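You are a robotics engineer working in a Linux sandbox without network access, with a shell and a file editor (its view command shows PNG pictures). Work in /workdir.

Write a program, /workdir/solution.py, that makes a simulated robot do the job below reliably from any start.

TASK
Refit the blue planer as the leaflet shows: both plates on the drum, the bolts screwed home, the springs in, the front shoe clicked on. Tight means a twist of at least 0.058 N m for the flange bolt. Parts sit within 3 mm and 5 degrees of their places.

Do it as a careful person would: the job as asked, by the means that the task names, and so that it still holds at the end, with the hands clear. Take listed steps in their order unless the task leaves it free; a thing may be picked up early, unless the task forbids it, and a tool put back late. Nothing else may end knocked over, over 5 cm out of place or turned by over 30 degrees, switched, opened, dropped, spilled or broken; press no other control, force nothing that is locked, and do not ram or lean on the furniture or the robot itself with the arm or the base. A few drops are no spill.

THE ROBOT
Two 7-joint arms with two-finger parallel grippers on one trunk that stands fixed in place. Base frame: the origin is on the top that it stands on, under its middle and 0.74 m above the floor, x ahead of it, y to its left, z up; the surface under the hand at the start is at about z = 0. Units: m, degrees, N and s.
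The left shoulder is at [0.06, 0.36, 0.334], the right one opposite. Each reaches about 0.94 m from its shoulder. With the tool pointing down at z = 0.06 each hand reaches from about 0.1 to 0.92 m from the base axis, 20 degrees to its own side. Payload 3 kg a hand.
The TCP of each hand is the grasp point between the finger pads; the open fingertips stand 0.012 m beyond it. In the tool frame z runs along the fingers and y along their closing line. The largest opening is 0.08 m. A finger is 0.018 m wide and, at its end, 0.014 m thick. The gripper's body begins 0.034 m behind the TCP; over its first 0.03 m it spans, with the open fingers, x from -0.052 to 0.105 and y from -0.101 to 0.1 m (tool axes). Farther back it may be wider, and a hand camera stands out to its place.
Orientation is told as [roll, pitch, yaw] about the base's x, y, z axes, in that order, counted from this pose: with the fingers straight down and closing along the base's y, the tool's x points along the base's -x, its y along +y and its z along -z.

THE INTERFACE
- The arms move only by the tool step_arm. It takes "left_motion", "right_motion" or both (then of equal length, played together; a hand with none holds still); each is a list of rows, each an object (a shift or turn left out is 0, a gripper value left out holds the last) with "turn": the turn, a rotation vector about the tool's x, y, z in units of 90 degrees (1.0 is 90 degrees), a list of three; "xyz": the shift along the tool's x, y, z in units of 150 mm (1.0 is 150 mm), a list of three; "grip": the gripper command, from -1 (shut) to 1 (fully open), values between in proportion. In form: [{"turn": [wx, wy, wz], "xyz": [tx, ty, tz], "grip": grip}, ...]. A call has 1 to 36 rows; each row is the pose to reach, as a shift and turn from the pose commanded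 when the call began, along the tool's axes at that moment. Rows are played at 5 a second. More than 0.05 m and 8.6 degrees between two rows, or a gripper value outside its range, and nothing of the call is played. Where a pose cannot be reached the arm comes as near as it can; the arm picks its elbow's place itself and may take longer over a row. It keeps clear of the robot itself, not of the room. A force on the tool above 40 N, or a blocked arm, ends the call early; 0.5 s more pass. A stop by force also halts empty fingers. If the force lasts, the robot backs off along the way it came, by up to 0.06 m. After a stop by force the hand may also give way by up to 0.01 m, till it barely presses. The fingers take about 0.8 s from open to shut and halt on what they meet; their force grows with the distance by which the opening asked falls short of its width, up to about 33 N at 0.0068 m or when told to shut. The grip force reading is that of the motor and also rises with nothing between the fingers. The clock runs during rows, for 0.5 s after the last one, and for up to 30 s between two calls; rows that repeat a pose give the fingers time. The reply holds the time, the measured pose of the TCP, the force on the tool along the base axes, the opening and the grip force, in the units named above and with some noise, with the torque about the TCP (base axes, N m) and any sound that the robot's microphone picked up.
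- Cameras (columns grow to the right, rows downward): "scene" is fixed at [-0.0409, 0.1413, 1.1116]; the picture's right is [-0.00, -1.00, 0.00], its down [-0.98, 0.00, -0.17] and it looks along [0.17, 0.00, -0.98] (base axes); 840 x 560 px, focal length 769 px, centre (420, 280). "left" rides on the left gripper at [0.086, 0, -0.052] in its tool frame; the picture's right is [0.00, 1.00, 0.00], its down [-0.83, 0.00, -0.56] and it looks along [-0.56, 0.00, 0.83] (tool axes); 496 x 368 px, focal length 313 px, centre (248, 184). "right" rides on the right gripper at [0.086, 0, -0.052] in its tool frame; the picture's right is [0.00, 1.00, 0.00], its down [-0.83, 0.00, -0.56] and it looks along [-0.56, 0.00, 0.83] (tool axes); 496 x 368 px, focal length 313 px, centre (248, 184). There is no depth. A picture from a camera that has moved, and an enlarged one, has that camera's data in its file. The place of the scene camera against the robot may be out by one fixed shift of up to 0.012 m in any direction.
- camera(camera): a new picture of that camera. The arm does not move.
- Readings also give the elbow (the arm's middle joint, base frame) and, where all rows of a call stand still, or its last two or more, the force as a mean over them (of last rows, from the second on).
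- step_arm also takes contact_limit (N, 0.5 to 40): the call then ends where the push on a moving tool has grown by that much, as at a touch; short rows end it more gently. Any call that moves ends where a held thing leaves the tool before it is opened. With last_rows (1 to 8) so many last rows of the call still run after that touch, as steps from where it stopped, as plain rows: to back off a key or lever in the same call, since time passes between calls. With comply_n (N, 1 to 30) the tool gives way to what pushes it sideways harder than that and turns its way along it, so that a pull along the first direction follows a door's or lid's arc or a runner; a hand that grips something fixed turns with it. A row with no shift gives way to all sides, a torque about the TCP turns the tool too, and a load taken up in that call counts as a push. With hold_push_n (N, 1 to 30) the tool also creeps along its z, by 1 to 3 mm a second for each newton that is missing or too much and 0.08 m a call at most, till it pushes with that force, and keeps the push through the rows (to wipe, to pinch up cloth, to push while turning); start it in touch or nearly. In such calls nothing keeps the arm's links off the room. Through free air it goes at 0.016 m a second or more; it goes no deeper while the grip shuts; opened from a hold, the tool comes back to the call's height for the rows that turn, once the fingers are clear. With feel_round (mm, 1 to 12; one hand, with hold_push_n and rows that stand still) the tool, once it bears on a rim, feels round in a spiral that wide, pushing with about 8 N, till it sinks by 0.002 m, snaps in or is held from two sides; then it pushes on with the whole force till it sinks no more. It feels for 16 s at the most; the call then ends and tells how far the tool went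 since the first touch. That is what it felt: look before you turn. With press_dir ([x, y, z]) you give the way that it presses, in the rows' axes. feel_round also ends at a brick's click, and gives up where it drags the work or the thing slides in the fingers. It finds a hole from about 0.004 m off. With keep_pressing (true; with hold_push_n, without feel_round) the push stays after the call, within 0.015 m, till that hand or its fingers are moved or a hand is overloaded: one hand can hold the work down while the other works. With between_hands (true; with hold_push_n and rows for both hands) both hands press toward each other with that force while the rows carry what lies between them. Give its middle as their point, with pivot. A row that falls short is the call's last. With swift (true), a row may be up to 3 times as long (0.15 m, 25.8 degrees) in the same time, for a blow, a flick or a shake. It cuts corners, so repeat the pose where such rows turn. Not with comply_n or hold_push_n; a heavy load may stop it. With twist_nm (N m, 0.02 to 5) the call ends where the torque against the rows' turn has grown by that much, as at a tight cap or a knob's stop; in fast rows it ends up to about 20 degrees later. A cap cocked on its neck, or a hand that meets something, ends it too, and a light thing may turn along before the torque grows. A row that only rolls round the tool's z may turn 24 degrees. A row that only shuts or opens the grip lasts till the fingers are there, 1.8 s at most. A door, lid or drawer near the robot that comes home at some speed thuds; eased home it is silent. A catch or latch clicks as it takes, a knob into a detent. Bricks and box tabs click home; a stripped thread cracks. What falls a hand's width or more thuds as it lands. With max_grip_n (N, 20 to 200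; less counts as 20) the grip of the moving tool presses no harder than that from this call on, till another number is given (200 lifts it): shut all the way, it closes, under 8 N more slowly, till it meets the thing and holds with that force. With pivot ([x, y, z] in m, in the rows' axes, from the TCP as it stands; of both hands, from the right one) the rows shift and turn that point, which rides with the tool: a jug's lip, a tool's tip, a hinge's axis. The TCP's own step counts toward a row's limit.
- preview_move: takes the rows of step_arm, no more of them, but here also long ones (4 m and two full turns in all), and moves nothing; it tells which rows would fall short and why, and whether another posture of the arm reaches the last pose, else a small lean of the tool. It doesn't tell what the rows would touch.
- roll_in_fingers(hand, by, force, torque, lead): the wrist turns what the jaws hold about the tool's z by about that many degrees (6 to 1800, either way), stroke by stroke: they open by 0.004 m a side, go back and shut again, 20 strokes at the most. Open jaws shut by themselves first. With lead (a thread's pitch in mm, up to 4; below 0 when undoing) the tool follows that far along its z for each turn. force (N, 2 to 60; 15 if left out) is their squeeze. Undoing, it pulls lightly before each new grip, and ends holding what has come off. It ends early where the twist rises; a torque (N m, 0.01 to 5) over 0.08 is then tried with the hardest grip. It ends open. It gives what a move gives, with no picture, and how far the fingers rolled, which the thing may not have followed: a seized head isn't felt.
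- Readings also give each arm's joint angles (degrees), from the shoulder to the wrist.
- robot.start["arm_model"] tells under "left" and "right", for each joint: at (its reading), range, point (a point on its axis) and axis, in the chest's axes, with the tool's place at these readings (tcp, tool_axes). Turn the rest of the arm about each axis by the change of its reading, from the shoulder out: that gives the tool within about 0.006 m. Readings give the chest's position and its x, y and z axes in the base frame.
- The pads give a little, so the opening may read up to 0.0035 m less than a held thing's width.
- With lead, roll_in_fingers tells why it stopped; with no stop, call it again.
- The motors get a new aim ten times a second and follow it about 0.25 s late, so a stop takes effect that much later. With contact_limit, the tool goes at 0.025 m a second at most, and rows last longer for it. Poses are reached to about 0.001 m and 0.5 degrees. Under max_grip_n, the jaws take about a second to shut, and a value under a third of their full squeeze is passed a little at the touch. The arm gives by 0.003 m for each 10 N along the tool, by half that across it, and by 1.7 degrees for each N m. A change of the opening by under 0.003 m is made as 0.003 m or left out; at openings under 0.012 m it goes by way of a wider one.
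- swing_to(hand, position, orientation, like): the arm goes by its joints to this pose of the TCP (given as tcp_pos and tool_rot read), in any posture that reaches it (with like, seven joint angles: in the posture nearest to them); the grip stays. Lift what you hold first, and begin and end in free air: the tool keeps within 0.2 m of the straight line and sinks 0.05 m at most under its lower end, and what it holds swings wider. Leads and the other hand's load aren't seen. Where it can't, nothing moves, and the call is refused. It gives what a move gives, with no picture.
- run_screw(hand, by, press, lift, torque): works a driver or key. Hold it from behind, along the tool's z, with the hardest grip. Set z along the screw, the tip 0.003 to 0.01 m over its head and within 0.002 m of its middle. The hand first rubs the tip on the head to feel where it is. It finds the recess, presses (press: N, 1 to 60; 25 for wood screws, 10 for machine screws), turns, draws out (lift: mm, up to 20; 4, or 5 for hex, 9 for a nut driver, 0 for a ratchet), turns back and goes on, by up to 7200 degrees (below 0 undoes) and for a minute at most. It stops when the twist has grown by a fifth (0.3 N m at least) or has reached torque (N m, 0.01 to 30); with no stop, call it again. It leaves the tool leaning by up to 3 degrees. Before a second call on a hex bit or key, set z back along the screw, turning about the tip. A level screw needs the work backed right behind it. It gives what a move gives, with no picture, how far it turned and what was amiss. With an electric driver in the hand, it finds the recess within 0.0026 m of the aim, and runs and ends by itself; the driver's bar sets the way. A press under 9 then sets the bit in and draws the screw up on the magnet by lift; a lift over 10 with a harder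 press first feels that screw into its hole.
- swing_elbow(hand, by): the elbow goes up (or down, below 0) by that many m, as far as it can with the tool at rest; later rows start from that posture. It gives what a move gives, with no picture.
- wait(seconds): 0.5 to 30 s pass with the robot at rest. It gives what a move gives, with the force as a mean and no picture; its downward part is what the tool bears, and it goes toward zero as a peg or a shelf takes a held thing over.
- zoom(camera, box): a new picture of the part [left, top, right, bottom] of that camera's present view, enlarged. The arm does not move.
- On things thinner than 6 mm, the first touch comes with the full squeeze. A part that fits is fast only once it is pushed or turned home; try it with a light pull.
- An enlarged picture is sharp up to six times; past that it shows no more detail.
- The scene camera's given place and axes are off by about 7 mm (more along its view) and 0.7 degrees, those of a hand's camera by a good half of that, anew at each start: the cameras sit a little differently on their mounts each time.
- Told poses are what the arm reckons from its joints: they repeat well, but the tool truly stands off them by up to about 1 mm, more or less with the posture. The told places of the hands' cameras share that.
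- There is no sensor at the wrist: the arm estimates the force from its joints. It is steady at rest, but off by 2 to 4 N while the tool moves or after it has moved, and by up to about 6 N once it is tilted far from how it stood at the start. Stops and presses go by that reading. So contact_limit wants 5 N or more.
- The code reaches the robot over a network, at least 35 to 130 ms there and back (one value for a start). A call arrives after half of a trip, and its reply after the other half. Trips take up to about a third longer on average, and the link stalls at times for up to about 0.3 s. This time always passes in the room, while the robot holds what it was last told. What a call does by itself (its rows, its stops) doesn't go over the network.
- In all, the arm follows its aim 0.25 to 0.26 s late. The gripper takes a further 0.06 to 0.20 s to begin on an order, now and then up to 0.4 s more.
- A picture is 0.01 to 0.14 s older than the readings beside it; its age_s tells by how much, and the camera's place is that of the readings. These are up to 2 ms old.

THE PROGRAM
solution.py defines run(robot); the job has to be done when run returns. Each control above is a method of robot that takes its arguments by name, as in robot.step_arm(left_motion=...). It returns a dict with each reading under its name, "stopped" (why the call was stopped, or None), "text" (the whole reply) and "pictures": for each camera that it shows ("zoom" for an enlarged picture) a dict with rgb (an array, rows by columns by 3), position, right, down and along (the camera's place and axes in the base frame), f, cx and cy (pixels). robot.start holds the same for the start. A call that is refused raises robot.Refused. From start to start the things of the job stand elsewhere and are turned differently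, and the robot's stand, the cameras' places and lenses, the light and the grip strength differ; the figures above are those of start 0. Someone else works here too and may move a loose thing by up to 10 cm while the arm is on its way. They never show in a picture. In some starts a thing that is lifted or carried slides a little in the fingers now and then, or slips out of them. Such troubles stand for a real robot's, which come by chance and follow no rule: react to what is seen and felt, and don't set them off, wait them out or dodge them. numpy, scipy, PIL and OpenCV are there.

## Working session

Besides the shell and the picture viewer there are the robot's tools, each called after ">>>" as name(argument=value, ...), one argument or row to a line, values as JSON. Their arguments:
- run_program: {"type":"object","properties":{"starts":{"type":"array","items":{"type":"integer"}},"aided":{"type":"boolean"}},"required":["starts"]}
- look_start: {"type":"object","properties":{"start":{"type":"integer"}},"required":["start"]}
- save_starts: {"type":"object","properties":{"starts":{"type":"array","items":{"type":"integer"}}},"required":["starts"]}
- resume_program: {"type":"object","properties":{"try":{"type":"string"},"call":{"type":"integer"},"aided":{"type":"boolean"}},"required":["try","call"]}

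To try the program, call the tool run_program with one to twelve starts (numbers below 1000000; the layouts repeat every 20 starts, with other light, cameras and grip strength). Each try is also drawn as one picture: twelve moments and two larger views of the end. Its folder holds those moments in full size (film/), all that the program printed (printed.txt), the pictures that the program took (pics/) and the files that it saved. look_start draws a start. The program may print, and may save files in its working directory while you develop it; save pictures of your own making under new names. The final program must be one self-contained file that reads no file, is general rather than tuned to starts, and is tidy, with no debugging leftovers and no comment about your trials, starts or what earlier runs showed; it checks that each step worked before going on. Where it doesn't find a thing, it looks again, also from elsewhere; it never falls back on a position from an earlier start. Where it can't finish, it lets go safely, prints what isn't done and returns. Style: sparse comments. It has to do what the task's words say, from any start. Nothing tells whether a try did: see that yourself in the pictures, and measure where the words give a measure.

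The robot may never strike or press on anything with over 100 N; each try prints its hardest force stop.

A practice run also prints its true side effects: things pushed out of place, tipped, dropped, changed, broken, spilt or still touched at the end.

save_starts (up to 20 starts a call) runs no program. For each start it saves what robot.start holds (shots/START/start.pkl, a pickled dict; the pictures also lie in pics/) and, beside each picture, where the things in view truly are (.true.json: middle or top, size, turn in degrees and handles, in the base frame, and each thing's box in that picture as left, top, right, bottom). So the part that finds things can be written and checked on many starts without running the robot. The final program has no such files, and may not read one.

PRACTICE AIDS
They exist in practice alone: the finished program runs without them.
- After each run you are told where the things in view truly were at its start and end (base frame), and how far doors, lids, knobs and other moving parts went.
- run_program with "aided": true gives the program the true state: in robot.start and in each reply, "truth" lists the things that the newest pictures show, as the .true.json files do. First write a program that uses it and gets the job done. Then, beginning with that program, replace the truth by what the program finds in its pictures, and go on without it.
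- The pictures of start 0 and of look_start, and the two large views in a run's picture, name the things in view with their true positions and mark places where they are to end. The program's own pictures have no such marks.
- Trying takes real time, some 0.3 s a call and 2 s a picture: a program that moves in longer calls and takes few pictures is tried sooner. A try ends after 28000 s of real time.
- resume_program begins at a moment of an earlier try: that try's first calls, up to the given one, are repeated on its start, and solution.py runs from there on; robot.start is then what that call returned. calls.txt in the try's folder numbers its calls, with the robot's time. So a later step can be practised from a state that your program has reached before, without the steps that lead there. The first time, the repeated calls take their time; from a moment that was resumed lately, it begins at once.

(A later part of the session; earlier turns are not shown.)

View /workdir/view/a.png

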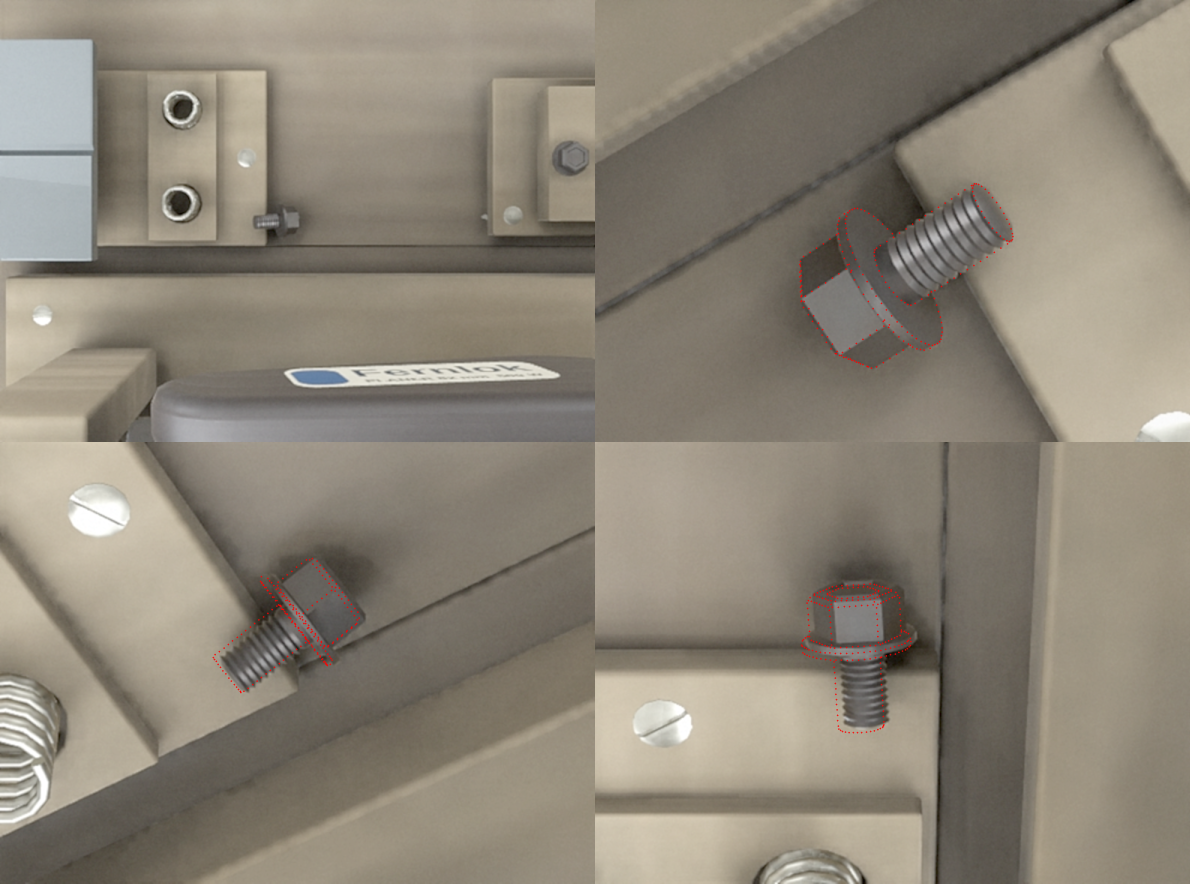

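```bash
cd /workdir && wc -l src/*.py && cat src/01_math.py src/02_models.py
```

```text
  201 src/01_math.py
  125 src/02_models.py
  278 src/03_vision.py
   74 src/04_kinematics.py
  134 src/05_hand.py
   50 src/06_calib.py
  175 src/07_room.py
  127 src/08_search.py
  263 src/09_work.py
  178 src/10_shift.py
  106 src/11_fit.py
 1711 total
"""Refit the planer: two plates, three bolts, two springs and the front shoe.

Lengths are in mm, angles in degrees, poses are 4x4 matrices. The planer's frame has its origin
at the drum's middle hole, x along the row of holes and y toward the rear sole.
"""
import math
from contextlib import suppress
from functools import lru_cache
from itertools import islice, product

import cv2
import numpy as np
from scipy.optimize import least_squares
from scipy.spatial import ConvexHull
from scipy.spatial.transform import Rotation

UP = np.array([0.0, 0.0, 1.0])


class Trouble(Exception):
    """A step did not work."""


class NoWay(Trouble):
    """The arm cannot get to a pose."""


# ---------------------------------------------------------------- poses

def twist(v):
    T = np.eye(4)
    T[:3, :3] = cv2.Rodrigues(np.radians(np.asarray(v[3:6], float)))[0]
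    T[:3, 3] = v[:3]
    return T


def untwist(T):
    return np.r_[T[:3, 3], Rotation.from_matrix(T[:3, :3]).as_rotvec(degrees=True)]


def at(x=0.0, y=0.0, z=0.0):
    return twist([x, y, z, 0, 0, 0])


def rx(a):
    return twist([0, 0, 0, a, 0, 0])


def ry(a):
    return twist([0, 0, 0, 0, a, 0])


def rz(a):
    return twist([0, 0, 0, 0, 0, a])


def pose(axes, metres):
    T = at(*np.array(metres) * 1000)
    T[:3, :3] = Rotation.from_matrix(np.array(axes).T).as_matrix()
    return T


def inv(T):
    out = np.eye(4)
    out[:3, :3] = T[:3, :3].T
    out[:3, 3] = -T[:3, :3].T @ T[:3, 3]
    return out


def carry(T, points):
    return np.asarray(points, float) @ T[:3, :3].T + T[:3, 3]


def unit(v):
    return v / (np.linalg.norm(v, axis=-1, keepdims=True) + 1e-12)


def angle(a, b):
    return math.degrees(math.acos(np.clip(unit(a) @ unit(b), -1, 1)))


def heading(v):
    return math.degrees(math.atan2(v[1], v[0]))


def gap(A, B):
    v = untwist(inv(A) @ B)
    return np.linalg.norm(v[:3]), np.linalg.norm(v[3:])


def aligned(T, axis, direction):
    """T turned about its own origin by the least that lays one of its axes along a direction."""
    normal = np.cross(T[:3, axis], direction)
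    out = twist(np.r_[0, 0, 0, unit(normal) * angle(T[:3, axis], direction)]) @ T
    out[:3, 3] = T[:3, 3]
    return out


def polyline(start, vias, length, turn):
    """Poses from the start through the vias, in steps of at most this length and turn."""
    path = []
    for A, B in zip([start, *vias], vias):
        v = untwist(inv(A) @ B)
        count = math.ceil(max(np.linalg.norm(v[:3]) / length, np.linalg.norm(v[3:]) / turn, 1e-6))
        path += [A @ twist(v * (i + 1) / count) for i in range(count)]
    return path


def raised(T, height):
    return at(z=max(0.0, height - T[2, 3])) @ T


DOWN = ry(180)


# ---------------------------------------------------------------- shapes

def box(xs, ys, zs):
    return np.array(list(product(xs, ys, zs)), float)


def span(reach, step):
    return np.arange(-(reach // step), reach // step + 1) * step


def lathe(profile, x=0.0, y=0.0, sides=24):
    a = np.arange(sides) * 2 * np.pi / sides
    return np.vstack([np.c_[x + r * np.cos(a), y + r * np.sin(a), np.full(sides, z)] for r, z in profile])


def skin(solids, step):
    """Points about a step apart on the faces of convex solids."""
    points = list(solids)
    for solid in solids:
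        for a, b, c in solid[ConvexHull(solid).simplices]:
            count = math.ceil(2 * max(map(np.linalg.norm, (a - b, b - c, c - a))) / step)
            u, v = np.indices((count + 1, count + 1)).reshape(2, -1, 1) / count
            points.append((a + u * (b - a) + v * (c - a))[(u + v).ravel() < 1.001])
    points = np.vstack(points)
    return points[np.unique((points / step).round(), axis=0, return_index=True)[1]]


class Shape:
    """Convex solids, with rings and lines on their faces; hidden solids only block the view.

    With a wire's radius, the lines are bright wires that run inside the hidden solids.
    """

    def __init__(self, solids, rings=(), hidden=(), lines=(), step=1.5, wire=0.0):
        planes, rows, self.wire = [], [], wire
        for k, solid in enumerate([*solids, *hidden]):
            hull = ConvexHull(solid)
            planes.append(np.unique(hull.equations.round(5), axis=0))
            for i, j in product(range(len(hull.simplices) * (k < len(solids))), range(3)):
                n, m = hull.equations[i, :3], hull.equations[hull.neighbors[i, j], :3]
                if hull.neighbors[i, j] > i and n @ m < 0.9999:
                    rows += self.samples(*solid[np.delete(hull.simplices[i], j)], n, m, step)
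        for a, b, *normals in lines:
            rows += self.samples(np.array(a, float), np.array(b, float), normals[0], normals[-1], step)
        for x, y, z, r, side in rings:
            for a in np.linspace(0, 2 * np.pi, max(20, int(12 * r / step)), endpoint=False):
                c, s = math.cos(a), math.sin(a)
                rows.append([x + r * c, y + r * s, z, -s, c, 0, 0, 0, side, 0, 0, side])
        self.points, self.tangents, self.n, self.m = np.split(np.array(rows).reshape(-1, 12), 4, axis=1)
        self.corners = np.vstack([*solids, *hidden] or [self.points])
        self.planes = np.vstack(planes or [(0, 0, 0, 1)]).astype(np.float32)
        self.firsts = np.cumsum([0] + [len(p) for p in planes[:-1]])
        bend = (self.n * self.m).sum(1)
        self.sharp = (bend < 0.82) | (bend > 0.9999)

    @staticmethod
    def samples(a, b, n, m, step):
        count = max(1, round(np.linalg.norm(b - a) / step))
        return [np.r_[a + (b - a) * (i + 0.5) / count, unit(b - a), n, m] for i in range(count)]

    def heights(self, points):
        return self.planes[:, :3] @ points.T.astype(np.float32) + self.planes[:, 3:]

    def distance(self, points):
        return np.maximum.reduceat(self.heights(points), self.firsts).min(0)

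    def hides(self, points, eye, grow=-0.15):
        height = self.heights(points)
        rate = self.heights(eye[None]) - height
        t = (grow - height) / np.where(np.abs(rate) < 1e-6, 1e-6, rate)
        enter = np.maximum.reduceat(np.where(rate <= -1e-6, t, 0), self.firsts)
        leave = np.minimum.reduceat(np.where(rate > -1e-6, t, 1), self.firsts)
        return (enter.clip(0) < leave.clip(None, 1)).any(0)

    def outline(self, T, blockers=()):
        """Visible edge points of the shape at T; T and the blockers' poses are in the camera's frame."""
        eye = inv(T)[:3, 3]
        front = ((eye - self.points) * self.n).sum(1) > 0
        other = ((eye - self.points) * self.m).sum(1) > 0
        seen = np.flatnonzero((front != other) | (front & self.sharp))
        seen = seen[~self.hides(self.points[seen] + 1.3 * self.wire * unit(eye - self.points[seen]), eye)]
        for shape, B, grow in blockers:
            seen = seen[~shape.hides(carry(inv(B) @ T, self.points[seen]), inv(B)[:3, 3], grow)]
        return seen


# ---------------------------------------------------------------- what the things look like

BENCH = -152.0
HOLES = (-27.0, 0.0, 27.0)
POCKETS = ((-22.0, -56.0), (22.0, -56.0))
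FRONT, SOLE = -4.7, 13.3

PLANER = Shape(
    [box((-38.9, 38.9), (-84.8, -28.0), (-16, FRONT)), box((-12.2, 12.2), (-27.8, -21.7), (-12, -3.1)),
     box((-40.5, 40.5), (25.9, 191.7), (5.7, SOLE))],
    [(x, 0, 0, 2.65, 1) for x in HOLES] + [(x, y, FRONT, 7.9, 1) for x, y in POCKETS]
    + [(x, y, SOLE, 6.0, 1) for x in (-22.5, 22.5) for y in (46.1, 161.3)],
    [box((-40, 40), (-20, 20), (-30, 0)), box((-50, -41), (-27, 130), (-60, 4)),
     box((41, 50), (-27, 40), (-60, 4))], step=2.5)


def finger_solids(side):
    tip = [(s * x, y, z) for x, z in ((8.8, -5.85), (8.8, 7), (7.4, 10.5), (3.8, 12))
           for y in (0, 14.4) for s in (-1, 1)]
    stem = np.vstack([box((-9, 9), (8, 16), (-5.85,)), box((-11, 11), (4, 27), (-24, -36))])
    return [np.array(solid) * [1, side, 1] for solid in (tip, stem)]


PAD_LINES = np.array([((8.8, 0.5, -5.85), (8.8, 8.5, -5.85)), ((-8.8, 0.5, -5.85), (-8.8, 7, -5.85)),
                      ((8.8, 9.5, -4.5), (8.8, 9.5, 6.5)), ((8.8, 14.45, -4.5), (8.8, 14.4, 6.5)),
                      ((7.5, 1, 10.32), (7.5, 12, 10.32)), ((8, 0, -5.85), (3, 0, -5.85)),
                      ((-8, 0, -5.85), (-3, 0, -5.85))])
FINGERS = {s: Shape([], hidden=finger_solids(s)) for s in (-1, 1)}
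PADS = {s: Shape([], lines=[(a, b, (1, 0, 0)) for a, b in PAD_LINES * [1, s, 1]], step=0.5) for s in (-1, 1)}
MOUNT = at(86.4, 0, -52.1) @ ry(-34.25) @ rz(90)


# What stands round the drum: x from, to, y from, to, and the top.
FIXTURES = np.array([
    (-3000, 3000, -3000, 3000, BENCH),
    (-164, -100, 95, 277, -146), (-158.5, -106, 114, 156, -128.2), (-165, -101, 182, 194, -132),
    (-165, -101, 234, 246, -132), (-168.5, -97, -133, 3.6, -146), (-166.4, -99, -108.8, -68.8, -119.5),
    (-166, -99, -44.7, -16.6, -142.5), (-84, 84, -101, 225, -133.5), (-57, 57, -73, -39, -23),
    (-38.9, 38.9, -84.8, -28, FRONT), (-41, 41, -28, -20, -3.1), (-41, 41, -20, 26, 0),
    (-40.5, 40.5, 25.9, 191.7, SOLE), (-66.5, -50, -22.5, 116, -3), (-51, -41, -31, 131, 4),
    (41, 51, -23, 42, 4), (41, 75, 42, 125, 4),
    (-25, 25, 190, 228, -10)])
STATION = Shape([], hidden=[box(b[:2], b[2:4], (b[4] - 30, b[4])) for b in FIXTURES[1:]])


class Kind:
    """A sort of part. Its origin is the middle of its top; it is gripped across y, depth mm deep."""

    def __init__(self, name, shape, symmetry, height, width, depth, grain, least, rests, tray):
        self.name, self.shape, self.symmetry, self.height, self.width = name, shape, symmetry, height, width
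        self.depth, self.grain, self.least, self.tray = depth, grain, least, np.array([-133, tray, -140])
        self.middle, self.round = np.array([0, 0, -height / 2]), symmetry < 90
        self.radius = np.linalg.norm(shape.corners, axis=1).max()
        self.rests = [R @ at(*-self.middle) for R in rests]


def turned(R, stop, step):
    return [rz(a) @ R for a in np.arange(0, stop, step)]


def plate(name, width, height):
    holes = [(x, 0, 3.46) for x in HOLES] + [(x, 7, 2.25) for x in (-13.5, 13.5)]
    shape = Shape([box((-39.55, 39.55), (-width / 2, width / 2), (-height, 0))], [(x, y, 0, r, 1) for x, y, r in holes])
    return Kind(name, shape, 360, height, width, height + 2, 2.5, 0.7, turned(np.eye(4), 360, 5), 185)


def bolt():
    recess = lathe([(3.4, 0)], sides=6)
    shape = Shape([lathe([(5.03, 0), (5.82, -0.62), (5.82, -5.8)], sides=6), lathe([(7, -6.15), (7, -7.03)], sides=20),
                   lathe([(2.95, -7.03), (2.95, -17.6)], sides=16)],
                  lines=[(a, b, UP) for a, b in zip(recess, np.roll(recess, 1, 0))], step=0.7)
    rests = turned(np.eye(4), 60, 10) + turned(ry(180), 60, 15) + [
        T for tilt in (67, 102) for spin in (0, 30) for T in turned(ry(tilt) @ rz(spin), 360, 12)]
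    return Kind('bolt', shape, 60, 17.6, 10, 4.7, 1.3, 0.52, rests, 185)


def spring():
    a = np.radians(np.arange(61) * 30)
    wire = np.c_[6.1 * np.cos(a), -6.1 * np.sin(a), -0.9 - 3.04 * a / 2 / np.pi]
    rods = [np.vstack([carry(aligned(at(*p), 2, b - a), lathe([(0.9, 0)], sides=6)) for p in (a, b)])
            for a, b in zip(wire, wire[1:])]
    shape = Shape([], hidden=rods, lines=[(a, b, UP, -UP) for a, b in zip(wire, wire[1:])], step=1.1, wire=0.9)
    rests = turned(np.eye(4), 360, 60) + turned(ry(90), 180, 9)
    return Kind('spring', shape, 15, 17, 14, 7, 1.0, 0.36, rests, -55)


def shoe():
    shape = Shape([box((-40.45, 40.45), (-29, 29), (-8.3, 0))]
                  + [lathe([(4, -8.3), (4, -29.3), (1.8, -33)], x, sides=12) for x in (-22, 22)],
                  lines=[((x, -29, 0), (x, 29, 0), UP) for x in (-2.2, 2.2)], step=2)
    rests = [T for R in (np.eye(4), rx(180)) for T in turned(R, 180, 7.5)]
    rests += [T for R in (rx(46), ry(56), rx(90), ry(90)) for T in turned(R, 360, 7.5)]
    return Kind('front shoe', shape, 180, 33, 58, 6, 4.0, 0.61, rests, -55)


SETTING, CLAMP = plate('setting plate', 24.1, 2.3), plate('clamp plate', 27.1, 3.5)
PLATES = SETTING, CLAMP
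BOLT, SPRING, SHOE = bolt(), spring(), shoe()
STACK = SETTING.height + CLAMP.height
BOLT_HOME, BOLT_TRAVEL = STACK + 7.03, 4.9
SEATS = ([(SETTING, at(z=SETTING.height)), (CLAMP, at(z=STACK))] + [(BOLT, at(x, 0, BOLT_HOME)) for x in (-27, 27, 0)]
         + [(SPRING, at(x, y, 3.5)) for x, y in POCKETS] + [(SHOE, at(0, -56, 13.5))])


class Thing:
    """A part at a pose; one that is only thought of names the real one."""

    def __init__(self, kind, pose, views=(), real=None):
        self.kind, self.pose, self.views, self.real, self.seated = kind, pose, list(views), real or self, False

    @property
    def middle(self):
        return carry(self.pose, self.kind.middle)

    @property
    def corners(self):
        return carry(self.pose, self.kind.shape.corners)

    @property
    def tilt(self):
        return angle(self.pose[:3, 2], UP)

    @property
    def lying(self):
        return self.kind.round and self.tilt > 40
```

```bash
cd /workdir && cat src/03_vision.py
```

```text
# ---------------------------------------------------------------- model fitting

class View:
    """A hand camera's picture, with the camera's told pose and the opening at that moment."""

    def __init__(self, picture, hand, told, opening):
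        self.rgb, self.hand, self.told, self.opening = picture['rgb'], hand, told, opening
        self.f = float(picture['f'])
        self.centre = np.array([picture['cx'], picture['cy']], float) - 0.5
        self.size = np.array(self.rgb.shape[1::-1])
        self.tone = np.log(self.rgb.astype(np.float32) + 20)

    @property
    def tool(self):
        return self.told @ inv(self.hand.told_mount)

    @property
    def camera(self):
        return self.tool @ self.hand.mount

    def project(self, points):
        return self.centre + self.f * points[..., :2] / points[..., 2:].clip(1)

    def pixels(self, points):
        return self.project(carry(inv(self.camera), points))

    def inside(self, uv, margin=3):
        return ((uv > margin) & (uv < self.size - 1 - margin)).all(-1)

    def on_level(self, uv, z):
        ray = self.camera[:3, :3] @ np.r_[(uv - self.centre) / self.f, 1]
        return self.camera[:3, 3] + ray * (z - self.camera[2, 3]) / ray[2]

    @lru_cache(12)
    def tensor(self, blur):
        soft = cv2.GaussianBlur(self.tone, (0, 0), blur)
        gx, gy = (cv2.Sobel(soft, cv2.CV_32F, i, 1 - i, scale=blur / 4) for i in (1, 0))
        return np.dstack([(gx * gx).sum(2), (gx * gy).sum(2), (gy * gy).sum(2)])

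    @lru_cache(20)
    def field(self, blur):
        """Edge directions as doubled angles, of length near 1 on a clear edge."""
        J = self.tensor(blur)
        F = (J[..., 0] - J[..., 2]) + 2j * J[..., 1]
        F = F / (np.abs(F) + 0.08 ** 2)
        F[[0, -1]] = F[:, [0, -1]] = 0
        return F.astype(np.complex64)

    @lru_cache(6)
    def ridges(self, blur):
        return Ridges(self, blur)

    def suited(self, shape, point):
        """The view in which this shape shows best when it is at that point."""
        if not shape.wire:
            return self
        blur = round(0.45 * shape.wire * self.f / carry(inv(self.camera), point)[2] * 2) / 2
        return self.ridges(max(blur, 0.8))

    def sample(self, image, uv):
        u, v = np.moveaxis((uv + 0.5).clip(0, self.size - 1).astype(int), -1, 0)
        return image[v, u]

    def agreement(self, shape, T, shifts, blockers, grain, most=120):
        """How well the outline lies on edges, to within grain mm, for each shift of T in the camera's frame."""
        seen, _, normal, depth = self.edges(shape, T, blockers, framed=False)
        if len(seen) < 6:
            return np.zeros(len(shifts))
        pick = np.linspace(0, len(seen) - 1, min(most, len(seen))).astype(int)
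        blur = 0.9 * 1.5 ** max(0, round(math.log(0.5 * grain * self.f / np.median(depth) / 0.9, 1.5)))
        uv = self.project((carry(T, shape.points[seen[pick]]) + shifts[:, None]).astype(np.float32))
        wanted = (normal[pick, 0] - 1j * normal[pick, 1]) ** 2
        return (self.sample(self.field(blur), uv) @ wanted).real / len(pick)

    def slide(self, shape, T, blockers, reach):
        """The shift across the line of sight, of up to reach mm, that best lays the outline on edges."""
        steps = np.linspace(-reach, reach, 25)
        shifts = box(steps, steps, (0,))
        return shifts[self.agreement(shape, T, shifts, blockers, reach / 12, 240).argmax()]

    def fingers(self, grow=0.6):
        T = inv(self.hand.mount)
        return [(FINGERS[s], T @ at(y=s * self.opening / 2), grow) for s in (-1, 1)]

    def strength(self, uv, normal, offsets, blur):
        """How strongly the picture changes across, and not along, each edge at these offsets."""
        grid = (uv[:, None] + offsets[None, :, None] * normal[:, None]).astype(np.float32)
        J = cv2.remap(self.tensor(blur), grid[..., 0], grid[..., 1], cv2.INTER_LINEAR)
        c, s = normal[:, :1], normal[:, 1:]
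        across = c * c * J[..., 0] + 2 * c * s * J[..., 1] + s * s * J[..., 2]
        return np.sqrt((across - 2.5 * (J[..., 0] + J[..., 2] - across)).clip(0))

    def edges(self, shape, T, blockers, framed=True):
        seen = shape.outline(T, blockers)
        points = carry(T, shape.points[seen])
        uv = self.project(points)
        along = self.project(points + 0.1 * shape.tangents[seen] @ T[:3, :3].T) - uv
        keep = (self.inside(uv) | (not framed)) & (points[:, 2] > 20)
        keep &= np.linalg.norm(along, axis=1) > 0.025 * self.f / points[:, 2].clip(1)
        return seen[keep], uv[keep], unit(along[keep])[:, ::-1] * [1, -1], points[keep, 2]

    def match(self, shape, T, blockers, within):
        """For each visible model point the likeliest edge within so many mm."""
        seen, uv, normal, depth = self.edges(shape, T, blockers)
        if len(seen) < 6:
            return None
        reach = max(2.0, within * self.f / np.median(depth))
        step = max(0.5, reach / 24)
        offsets = np.arange(-math.ceil(reach / step) - 1, math.ceil(reach / step) + 2) * step
        g = self.strength(uv, normal, offsets, 0.9 if reach < 12 else 1.6)
        mid = g[:, 1:-1]
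        worth = mid ** 2 / (mid ** 2 + 0.08 ** 2) * (mid >= g[:, :-2]) * (mid > g[:, 2:])
        best = (worth * np.exp(-1.2 * (offsets[1:-1] / reach) ** 2)).argmax(1)
        row = np.arange(len(best))
        a, b, c = g[row, best], g[row, best + 1], g[row, best + 2]
        shift = offsets[best + 1] + step * (0.5 * (a - c) / np.minimum(a - 2 * b + c, -1e-9)).clip(-1, 1)
        return shape.points[seen], uv + shift[:, None] * normal, normal, worth[row, best], reach

    def support(self, shape, T, blockers=(), slack=1.2):
        """The share of the visible outline that lies on an edge."""
        seen, uv, normal, _ = self.edges(shape, T, blockers)
        if len(seen) < 6:
            return 0.0
        g = self.strength(uv, normal, np.linspace(-slack, slack, 5), 0.9).max(1)
        return float((g ** 2 / (g ** 2 + 0.08 ** 2)).sum() / max(len(seen), 0.4 * len(shape.outline(T))))


class Ridges(View):
    """The same picture, with thin bright lines in the place of edges."""

    def __init__(self, view, blur):
        vars(self).update(vars(view))
        soft = cv2.GaussianBlur(view.tone.mean(2), (0, 0), blur)
        xx, xy, yy = (-cv2.Sobel(soft, cv2.CV_32F, i, 2 - i, scale=blur ** 2 / 4) for i in (2, 1, 0))
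        spread = np.hypot(xx - yy, 2 * xy) + 1e-9
        power = (xx + yy + spread).clip(0) ** 2 / spread / 12
        self.lines = np.dstack([spread + xx - yy, 2 * xy, spread - xx + yy]) * power[..., None]

    @lru_cache(8)
    def tensor(self, blur):
        return cv2.GaussianBlur(self.lines, (0, 0), blur)


def refine(terms, sigma, stages, x=None):
    """Fit parameters to edges. A term is (view, shape, parameters -> pose in the camera, blockers)."""
    sigma = np.asarray(sigma, float)
    x = np.zeros(len(sigma)) if x is None else np.array(x, float)
    for within in stages:
        found = [(view, place, view.match(shape, place(x), blockers, within))
                 for view, shape, place, blockers in terms]
        found = [f for f in found if f[2] is not None]

        def misses(x):
            return [((view.project(carry(place(x), m[0])) - m[1]) * m[2]).sum(1) for view, place, m in found]

        for _ in range(3 if found else 0):
            now = misses(x)
            weight = np.concatenate([m[3] / (1 + (r / max(0.6, m[4] / 5)) ** 2) / max(1.0, m[4] / 4) ** 2
                                     * min(1.0, 120 / len(r)) for r, (_, _, m) in zip(now, found)])
            now = np.concatenate(now)
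            J = np.array([np.concatenate(misses(x + d)) - now for d in np.eye(len(x)) * 1e-3]).T * 1e3
            x -= np.linalg.solve(J.T @ (J * weight[:, None]) + np.diag(sigma ** -2.0),
                                 J.T @ (weight * now) + x / sigma ** 2)
    return x


def blockers_in(view, others):
    return view.fingers() + [(shape, inv(view.camera) @ T, grow) for shape, T, grow in others]


def fit(shape, T, views, sigma, stages, others=(), slide=0.0):
    """The pose near T whose edges agree best with the views, and how well they do; the first view counts most."""
    terms, x, middle = [], np.zeros(4 + 2 * len(views)), carry(T, shape.corners.mean(0))
    for k, view in enumerate(views):
        view, seen = view.suited(shape, middle), inv(view.camera) @ T
        blockers = blockers_in(view, others)
        shift = view.slide(shape, seen, blockers, slide) if slide else np.zeros(3)
        if k:
            x[4 + 2 * k:6 + 2 * k] = shift[:2] - view.camera[:3, :2].T @ T[:3, :3] @ x[:3]
        else:
            x[:3] = seen[:3, :3].T @ shift

        def place(x, k=k, seen=seen):
            return at(*x[4 + 2 * k:6 + 2 * k] if k else ()) @ seen @ twist(x)
        terms.append((view, shape, place, blockers))
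    x = refine(terms, list(sigma) + [0.15] * (2 * len(views) - 2), stages, x)
    return T @ twist(x), float(np.mean([v.support(shape, place(x), b) for v, _, place, b in terms]))


def polish(kind, T, views, others):
    """A part's pose from a guess that is good to about its grain, and the fit as a share of a passable one."""
    g = kind.grain
    T, worth = fit(kind.shape, T, views, [g, g, g, 2, 2, 3], (0.7 * g, 0.4 * g, 0.25 * g), others, g)
    T, worth = fit(kind.shape, T, views, [g, g, g, 2, 2, 3], (0.25 * g, 0.15 * g), others, 0.7 * g)
    return T, worth / kind.least


def best_of(kind, views, poses, shifts, others):
    """The best pose of a part among these poses, each tried at these shifts."""
    suited, found = [view.suited(kind.shape, poses[0][:3, 3]) for view in views], []
    for T in poses:
        worth = sum(v.agreement(kind.shape, inv(v.camera) @ T, shifts @ v.camera[:3, :3], v.fingers(), kind.grain, 90)
                    for v in suited)
        worth[carry(T, kind.shape.corners)[:, 2].min() + shifts[:, 2] < BENCH - 1 - kind.grain] = -1
        found.append((worth.max(), at(*shifts[worth.argmax()]) @ T))
    found.sort(key=lambda f: -f[0])
    return max((polish(kind, T, views, others) for _, T in found[:6]), key=lambda f: f[1])


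def tumbled(kind, T, views, others):
    """The best pose of a part near T, whichever way it has come to lie."""
    middle = at(*carry(T, kind.middle))
    if kind.round:
        turns = [rz(yaw) @ ry(tilt) @ rz(spin) for tilt in range(0, 181 if kind is BOLT else 91, 15)
                 for yaw in np.linspace(0, 360, max(1, round(24 * math.sin(math.radians(tilt)))), endpoint=False)
                 for spin in ((0, 20, 40) if kind is BOLT else (0, 120, 240))]
    else:
        turns = [inv(middle) @ T @ at(*kind.middle) @ rz(yaw) @ ry(a) @ rx(b)
                 for yaw, a, b in product(range(0, kind.symmetry, 180), span(49, 7), span(48, 12))]
    steps = span(3.1, 1) * kind.grain
    return best_of(kind, views, [middle @ R @ at(*-kind.middle) for R in turns], box(steps, steps, 5 / 3 * steps), others)


def between_fingers(kind, view, held):
    """The pose of a held part. One picture hardly tells depth, so a slide is taken to be along the fingers."""
    view, shape, g = view.suited(kind.shape, carry(view.tool @ held, kind.middle)), kind.shape, kind.grain
    camera, pad, fingers = inv(view.hand.mount), at(z=8), view.fingers()
    shifts, found = box(span(g, g / 2), (0,), span(3.7, g / 3) + 2.3), []
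    price = np.array([0.05, 0, 0.012, 0, 0.008 if kind is SPRING else 0.004, 0])

    def settle(T):
        def place(x):
            return camera @ pad @ twist(x[:5].tolist() + [0]) @ inv(pad) @ T @ rz(x[5])
        x = refine([(view, shape, place, fingers)], [0.15, 0.1, 1, 0.5, 1.5, 3 if kind.round else 0.5],
                   g * np.array([0.7, 0.4, 0.25, 0.15]))
        T = view.hand.mount @ place(x)
        slide = np.r_[carry(T @ inv(held), pad[:3, 3]) - pad[:3, 3], 0, angle(T[:3, 2], held[:3, 2]), 0]
        return view.support(shape, place(x), fingers, 0.8) - price @ abs(slide), T, slide

    for turn, spin in product(span(36, 4), {BOLT: range(-20, 31, 10), SPRING: range(0, 360, 60)}.get(kind, (0,))):
        T = pad @ ry(turn) @ inv(pad) @ held @ rz(spin)
        worth = view.agreement(shape, camera @ T, shifts @ camera[:3, :3].T, fingers, g / 2)
        worth -= abs(shifts) @ price[:3] + abs(turn) * price[4]
        found.append((worth.max(), at(*shifts[worth.argmax()]) @ T))
    found.sort(key=lambda f: -f[0])
    worth, T, slide = max(map(settle, [held] + [T for _, T in found[:4]]), key=lambda f: f[0])
    return T, (worth, slide)


def cover(view, points, grow):
    """A mask of the points' hull, grown by so many mm."""
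    mask = np.zeros(view.rgb.shape[:2], np.uint8)
    hull = cv2.convexHull(view.pixels(points).clip(-9000, 9000).astype(np.int32))
    cv2.fillConvexPoly(mask, hull, 1)
    cv2.polylines(mask, [hull], True, 1, 1 + round(2 * grow * view.f / (view.camera[2, 3] - points[:, 2].mean())))
    return mask > 0


def unlike_wood(view):
    """Where a picture of the bench is greyer or yellower than its wood."""
    free = ~np.any([cover(view, box(b[:2], b[2:4], (-100, b[4])), 4) for b in FIXTURES if b[4] > -100], axis=0)
    soft = np.log(cv2.GaussianBlur(view.rgb.astype(np.float32), (0, 0), 1.2) + 3)
    warmth = soft[..., 0] - soft[..., 2]
    warmth -= np.median(warmth[free]) if free.any() else 0
    level = cv2.medianBlur((100 + 1000 * warmth.clip(-0.06, 0.08)).astype(np.uint8), 51) / 1000 - 0.1
    return free & ((warmth < level - 0.1) | (warmth > 0.32))


def patches(view, mask):
    """Middle, length and outline of each patch that is large enough for a part, the largest first."""
    found = []
    for outline in cv2.findContours(mask.astype(np.uint8), cv2.RETR_EXTERNAL, cv2.CHAIN_APPROX_SIMPLE)[0]:
        outline = cv2.convexHull(outline)[:, 0]
        points = np.array([view.on_level(uv, -135)[:2] for uv in outline], np.float32)
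        middle, sides, _ = cv2.minAreaRect(points)
        if max(sides) > 10.5 and min(sides) > 6:
            found.append((np.r_[middle, -135], max(sides), outline))
    return sorted(found, key=lambda f: -f[1])
```

```bash
cd /workdir && cat src/07_room.py src/08_search.py
```

```text
# ---------------------------------------------------------------- moving about

# Left to the leaflets, the wall and the work at the next place.
KEEP_OUT = np.array([(100, 500, 30, 700, -50), (145, 500, 30, 700, 115), (145, 500, -900, -250, 115),
                     (320, 900, -900, 700, 500), (-190, 145, -900, -322, -85)])
BLOCKS = np.vstack([FIXTURES, KEEP_OUT])
# The mast between the arms and its foot, in the base frame.
MAST = np.array([(-0.16 * z, 0, z, 20) for z in range(110, 900, 30)], float)
MAST_FOOT = np.array([(-130, 73, -27, 27, 106), (-54, 54, -54, 54, 55)], float)
BODY = skin([np.vstack([box((-17, 17), (-98, 98), (-34,)), box((-19, 19), (-101, 101), (-45,)),
                        box((-21, 21), (-100, 100), (-112,))]),
             box((-52, -20), (-17, 17), (-81, -43)), box((71, 107), (-14, 14), (-84, -46)),
             np.vstack([box((80,), (-5, 5), (-80, -68)), box((20,), (-5, 5), (-106, -94))])], 7)
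TIPS = {side: skin(finger_solids(side), 2.5) for side in (-1, 1)}
HIGH, SWING_HEIGHT = 75, 200
PARKING = np.array([(0, -20, 0, 125, 0, 75, 0), (-70, -20, 0, 125, 0, 75, 0), (-155, 0, 0, 125, 0, 55, 0)], float)
WAYS = sorted(product(range(-150, 181, 30), (34.25, 17, 0, 50, -15)),
              key=lambda way: abs(way[1] - 34.25) + 0.15 * abs(way[0]) + 0.3 * abs(way[1]))


def outside(points, blocks):
    """By how much each point lies beside and above each block."""
    x, y, z = points.T[:3, :, None]
    return np.array([np.maximum(blocks[:, 0] - x, x - blocks[:, 1]), np.maximum(blocks[:, 2] - y, y - blocks[:, 3]),
                     z - blocks[:, 4]])


def apart(a, b):
    return (np.linalg.norm(a[:, None, :3] - b[:, :3], axis=2) - a[:, 3:] - b[:, 3]).min()


def over(balls, blocks):
    return (np.linalg.norm(outside(balls, blocks).clip(0), axis=0) - balls[:, 3:]).min()


def has_room(tool, opening, need, things=()):
    """Whether the hand stays this clear; its body counts as 4 mm larger, a height under its fingers threefold."""
    fingers = np.vstack([TIPS[s] + [0, s * opening / 2, 0] for s in (-1, 1)])
    for stride, (points, extra, weight) in product((13, 1), ((BODY, 4, 1), (fingers, 0, 3))):
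        points = carry(tool, points[::stride])
        low, high = points.min(0) - 14, points.max(0) + 14
        near = BLOCKS[(BLOCKS[:, [0, 2]] < high[:2]).all(1) & (BLOCKS[:, [1, 3, 4]] > low).all(1)]
        if (outside(points, near) * [[[1]], [[1]], [[weight]]]).max(0).min(initial=99) < need + extra:
            return False
        for thing in things if stride == 1 else ():
            close = points[np.linalg.norm(points - thing.pose[:3, 3], axis=1) < thing.kind.radius + 14]
            if thing.kind.shape.distance(carry(inv(thing.pose), close)).min(initial=99) < need + extra:
                return False
    return True


class Cell:
    """Both arms, of which one works while the other stands turned away."""

    def __init__(self, robot):
        self.robot, self.things = robot, []
        self.hands = {side: Hand(robot, side) for side in ('left', 'right')}
        self.hand, self.parked = None, set()

    def fits(self, q, slack=5):
        linkage = self.hand.linkage
        if q is None or linkage.slack(q) < slack:
            return False
        column, arm, hand = linkage.balls(q)
        other = next(h for h in self.hands.values() if h is not self.hand)
        others = np.vstack(other.linkage.balls(other.q))
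        others[:, :3] = carry(linkage.base @ inv(other.linkage.base), others[:, :3])
        moving = np.vstack([arm, hand])
        local = np.c_[carry(inv(linkage.base), moving[:, :3]), moving[:, 3]]
        return (over(arm, BLOCKS) > 5 and over(local, MAST_FOOT) > 5
                and apart(local, MAST) > -4 and apart(moving, others) > 24 and apart(moving[7:], column) > 30)

    def follow(self, q, start, vias):
        """The posture in which a straight move through the vias would end, or None."""
        for T in polyline(start, vias, 60, 20):
            q = self.hand.linkage.solve(T, q)
            if not self.fits(q):
                return None
        return q

    def postures(self, goal, then=()):
        """Postures high over the goal from which the arm gets down to it and on through further poses."""
        for q in self.hand.linkage.postures(goal):
            if self.fits(q, 10) and self.follow(q, goal, then) is not None:
                q = self.follow(q, goal, [raised(goal, SWING_HEIGHT)])
                if q is not None:
                    yield q

    def can_reach(self, goal, then=()):
        return next(self.postures(goal, then), None) is not None

    def travel(self, goal, then=(), opening=None, hanging=0.0):
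        """Up, across and down to the goal, in a posture that also serves for the poses to follow."""
        hand = self.hand
        for height in (max(HIGH, SOLE + 15 + hanging), SWING_HEIGHT):
            vias = [raised(hand.aim, height), raised(goal, height), goal]
            free = all(has_room(T, 80, 9) for T in polyline(vias[0], vias[1:2], 40, 15))
            if free and self.follow(hand.q, hand.aim, [*vias, *then]) is not None and hand.reaches([*vias, *then]):
                return hand.move(*vias, opening=opening)
        high = raised(goal, SWING_HEIGHT)
        if all(hand.has_posture(T) for T in (goal, high)):
            hand.move(raised(hand.aim, SWING_HEIGHT))
            for q in islice(self.postures(goal, then), 2):
                if (hand.swings(q) or hand.swings(PARKING[0], q)) and hand.reaches([high, goal, *then]):
                    return hand.move(high, goal, opening=opening)
        raise NoWay(f'the {hand.side} arm finds no way there')

    def use(self, side):
        """Turn the other arm away and bring this one out."""
        for hand in sorted(self.hands.values(), key=lambda h: h.side == side):
            if hand.side != side and hand.side not in self.parked:
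                if hand is self.hand:
                    hand.move(raised(hand.aim, SWING_HEIGHT))
                for q in PARKING:
                    hand.swing(q)
                self.parked.add(hand.side)
            elif hand.side == side and side in self.parked:
                for q in PARKING[1::-1]:
                    hand.swing(q)
                self.parked.remove(side)
        self.hand = self.hands[side]

    def view(self, target, margin, distance=180, unlike=(), ways=WAYS):
        """A picture of the target from the first yaw and pitch that is free and differs from earlier views."""
        for extra, (yaw, pitch) in product((0, 100), ways):
            goal = facing(target, distance + extra, yaw, pitch)
            eye = (goal @ MOUNT)[:3, 3]
            if (all(angle(eye - target, v.camera[:3, 3] - target) > 27 for v in unlike)
                    and outside(np.linspace(target, eye, 30)[4:], FIXTURES).max(0).min() > 2
                    and has_room(goal, 80, 9, self.things) and self.can_reach(goal)):
                with suppress(NoWay):
                    self.travel(goal)
                    return self.hand.look(target, margin)
        raise NoWay('there is no way to look there')

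    def bring_out(self, side):
        """Make this arm the working one, with its camera set right against the planer."""
        self.use(side)
        hand = self.hand
        if hand.calibrated:
            return
        hand.grip(80)
        known = [h for h in self.hands.values() if h.calibrated]
        if known:
            hand.rebase(inv(known[0].linkage.base))
        else:
            hand.rebase(self.seek_planer())
        for attempt in range(3):
            self.travel(facing(np.array([-60, 60 * attempt, 0]), 380, 0))
            hand.mount = mount_from_fingers(hand.look())
            fingers = [hand.look(carry(hand.tool @ at(y=40 * s), PADS[s].points), 3) for s in (-1, 1)]
            aside = -80 * hand.linkage.side
            views = [self.view(np.array([0, -15, 0]), 62, 180 + 20 * attempt, ways=ways) for ways in (
                [(0, 34), (aside, 34)], [(0, 0), (aside / 2, 0)], [(aside, 10), (-aside, 10)])]
            planer, worth = calibrate(hand, np.eye(4), fingers, views)
            if worth > 0.4:
                hand.rebase(planer)
                hand.calibrated = True
                return
        raise Trouble(f'the {side} camera could not be set right')

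    def seek_planer(self):
        hand = self.hand
        for x, y in ((300, 30), (380, -120), (380, 180), (520, 30)):
            q = next(hand.linkage.postures(facing(np.array([x, y, 0]), 550, 0)), None)
            if q is not None:
                hand.swing(q)
                view = hand.look()
                hand.mount = mount_from_fingers(view)
                planer, worth = find_planer(view)
                if worth > 0.45:
                    return planer
        raise Trouble('the planer was not found')


# ---------------------------------------------------------------- finding the parts

def floors(point, within=0.0):
    """The heights of all that stands under a point."""
    return FIXTURES[outside(point[None], FIXTURES)[:2, 0].max(0) < within, 4]


def settled(kind, T, views):
    """A part that stands about upright is taken as upright; a spring's turns look alike, so the floor sets its height."""
    thing = Thing(kind, T, views)
    if thing.tilt < (8 if kind is SPRING else 2.5):
        T = aligned(T @ at(*kind.middle), 2, UP) @ at(*-kind.middle)
        rises = floors(thing.middle) + kind.height - T[2, 3]
        rises = rises[(rises > -4.5) & (rises < 2)] if kind is SPRING else ()
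        thing.pose = at(z=min(rises, default=0)) @ T
    return thing


class Scout(Cell):
    """Keeps a list of the parts seen, and of the places on the bench not yet searched."""

    def __init__(self, robot):
        super().__init__(robot)
        self.unseen = None

    def forget(self):
        self.things, self.unseen = [thing for thing in self.things if thing.seated], None

    def besides(self, thing):
        return [other for other in self.things if other is not thing.real]

    def others(self, but=None):
        return [(STATION, np.eye(4), -1)] + [(t.kind.shape, t.pose, 0) for t in self.things if t is not but]

    def on_bench(self, points):
        blocks = np.vstack([FIXTURES[FIXTURES[:, 4] > -100], KEEP_OUT])
        feet = [(*hand.linkage.points[1, :2], 135) for hand in self.hands.values()] + [(15, 0, 60)]
        local = carry(inv(self.hand.linkage.base), points)
        return ((outside(points, blocks)[:2].max(0).min(1) > 0)
                & np.all([np.hypot(local[:, 0] - x, local[:, 1] - y) > r for x, y, r in feet], axis=0))

    def pair(self, spot, margin):
        first = self.view(spot, margin)
        return [first, self.view(spot, margin, unlike=[first])]

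    def examine(self, eye, spot, length):
        """The part that a patch of this length, seen from the eye, turns out to be."""
        ray = (spot - eye) / (spot - eye)[2]
        spot = spot + ray * (max(floors(spot, 6).max() + 2, -138) - spot[2])
        views, found = self.pair(spot, min(length, 100) / 2 + 11), []
        for kind in (SPRING, BOLT) if length < 40 else (SETTING, CLAMP, SHOE):
            steps = span(max(4 + 2 * kind.grain, length / 2 - kind.radius / 2 - 20 * (length > 40)), kind.grain)
            shifts = box(steps, steps, span(14, kind.grain))
            shifts += shifts[:, 2:] * (ray - UP)
            T, worth = best_of(kind, views, [at(*spot) @ R for R in kind.rests], shifts, self.others())
            found.append((worth, settled(kind, T, views)))
            if kind is SPRING and worth > 1:
                break
        worth, thing = max(found, key=lambda f: f[0])
        return thing if worth > 1 else None

    def scan(self, spot, follow=True):
        """Look at the bench round a spot and examine every patch that no known part explains."""
        view = self.view(spot, 90, 320)
        self.unseen = self.unseen[~view.inside(view.pixels(self.unseen), 30)]
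        mask = unlike_wood(view)
        for _ in range(10):
            for thing in self.things:
                mask &= ~cover(view, thing.corners, 3)
            found = [f for f in patches(view, mask) if f[1] < 150 and self.on_bench(f[0][None])[0]]
            if not found:
                return
            middle, length, outline = found[0]
            known = len(self.things)
            with suppress(NoWay):
                if view.inside(outline, 1).all():
                    thing = self.examine(view.camera[:3, 3], middle, length)
                    if thing and all(np.linalg.norm(thing.middle - t.middle) > 8 for t in self.things):
                        self.things.append(thing)
                elif follow:
                    self.scan(middle, False)
            if len(self.things) == known:
                mask &= cv2.fillConvexPoly(np.ones(mask.shape, np.uint8), outline, 0) > 0

    def seek(self, kind):
        """The loose parts of a kind; the bench is searched outward from their tray till there is one."""
        if self.unseen is None:
            spots = kind.tray + box(span(210, 30) + 30, span(480, 30), (0,))
            self.unseen = spots[self.on_bench(spots) & (np.abs(spots[:, 1] - 40) < 370)]
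        while True:
            loose = [thing for thing in self.things if thing.kind is kind and not thing.seated]
            if loose:
                return loose
            if not len(self.unseen):
                raise Trouble(f'no {kind.name} was found')
            nearest = np.linalg.norm(self.unseen - kind.tray, axis=1).argmin()
            spot, self.unseen = self.unseen[nearest], np.delete(self.unseen, nearest, 0)
            with suppress(NoWay):
                self.scan(spot)

    def look_again(self, thing):
        """Make sure from where the hand is that the part has not moved, and sharpen its pose."""
        kind = thing.kind
        view = self.hand.look(thing.corners, 6)
        T, worth = polish(kind, thing.pose, [view], self.others(thing))
        if worth < 0.75 or gap(T, thing.pose)[0] > 2.5 + kind.grain:
            raise Trouble(f'the {kind.name} is no longer where it was')
        T, _ = polish(kind, thing.pose, [view, *thing.views], self.others(thing))
        thing.pose = settled(kind, T, ()).pose

    def inspect(self, kind, seat):
        """The part that lies on or near this seat, if there is one."""
        views = self.pair(carry(seat, kind.middle / 2), min(kind.radius, 40) + 6)
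        steps = span(3 * kind.grain, kind.grain)
        poses = [seat @ rz(a) for a in {BOLT: range(0, 60, 10), SPRING: range(0, 360, 60)}.get(kind, (0, 4, -4))]
        T, worth = best_of(kind, views, poses, box(steps, steps, span(5, kind.grain) + 3), self.others())
        return Thing(kind, T, views) if worth > 1 else None

    def register(self, hidden):
        """Take out what the arm's reckoning is off by in this posture."""
        view = self.hand.look(box((-42, 42), (-70, 50), (0,)))
        others = [(thing.kind.shape, thing.pose, 0.7) for thing in [*self.things, hidden]]
        T, worth = fit(PLANER, np.eye(4), [view], [0.3, 0.3, 0.1, 1e-3, 1e-3, 1e-3], (1.2, 0.7, 0.4), others)
        if worth > 0.3 and np.linalg.norm(T[:3, 3]) < 1.5:
            self.hand.rebase(T)
```

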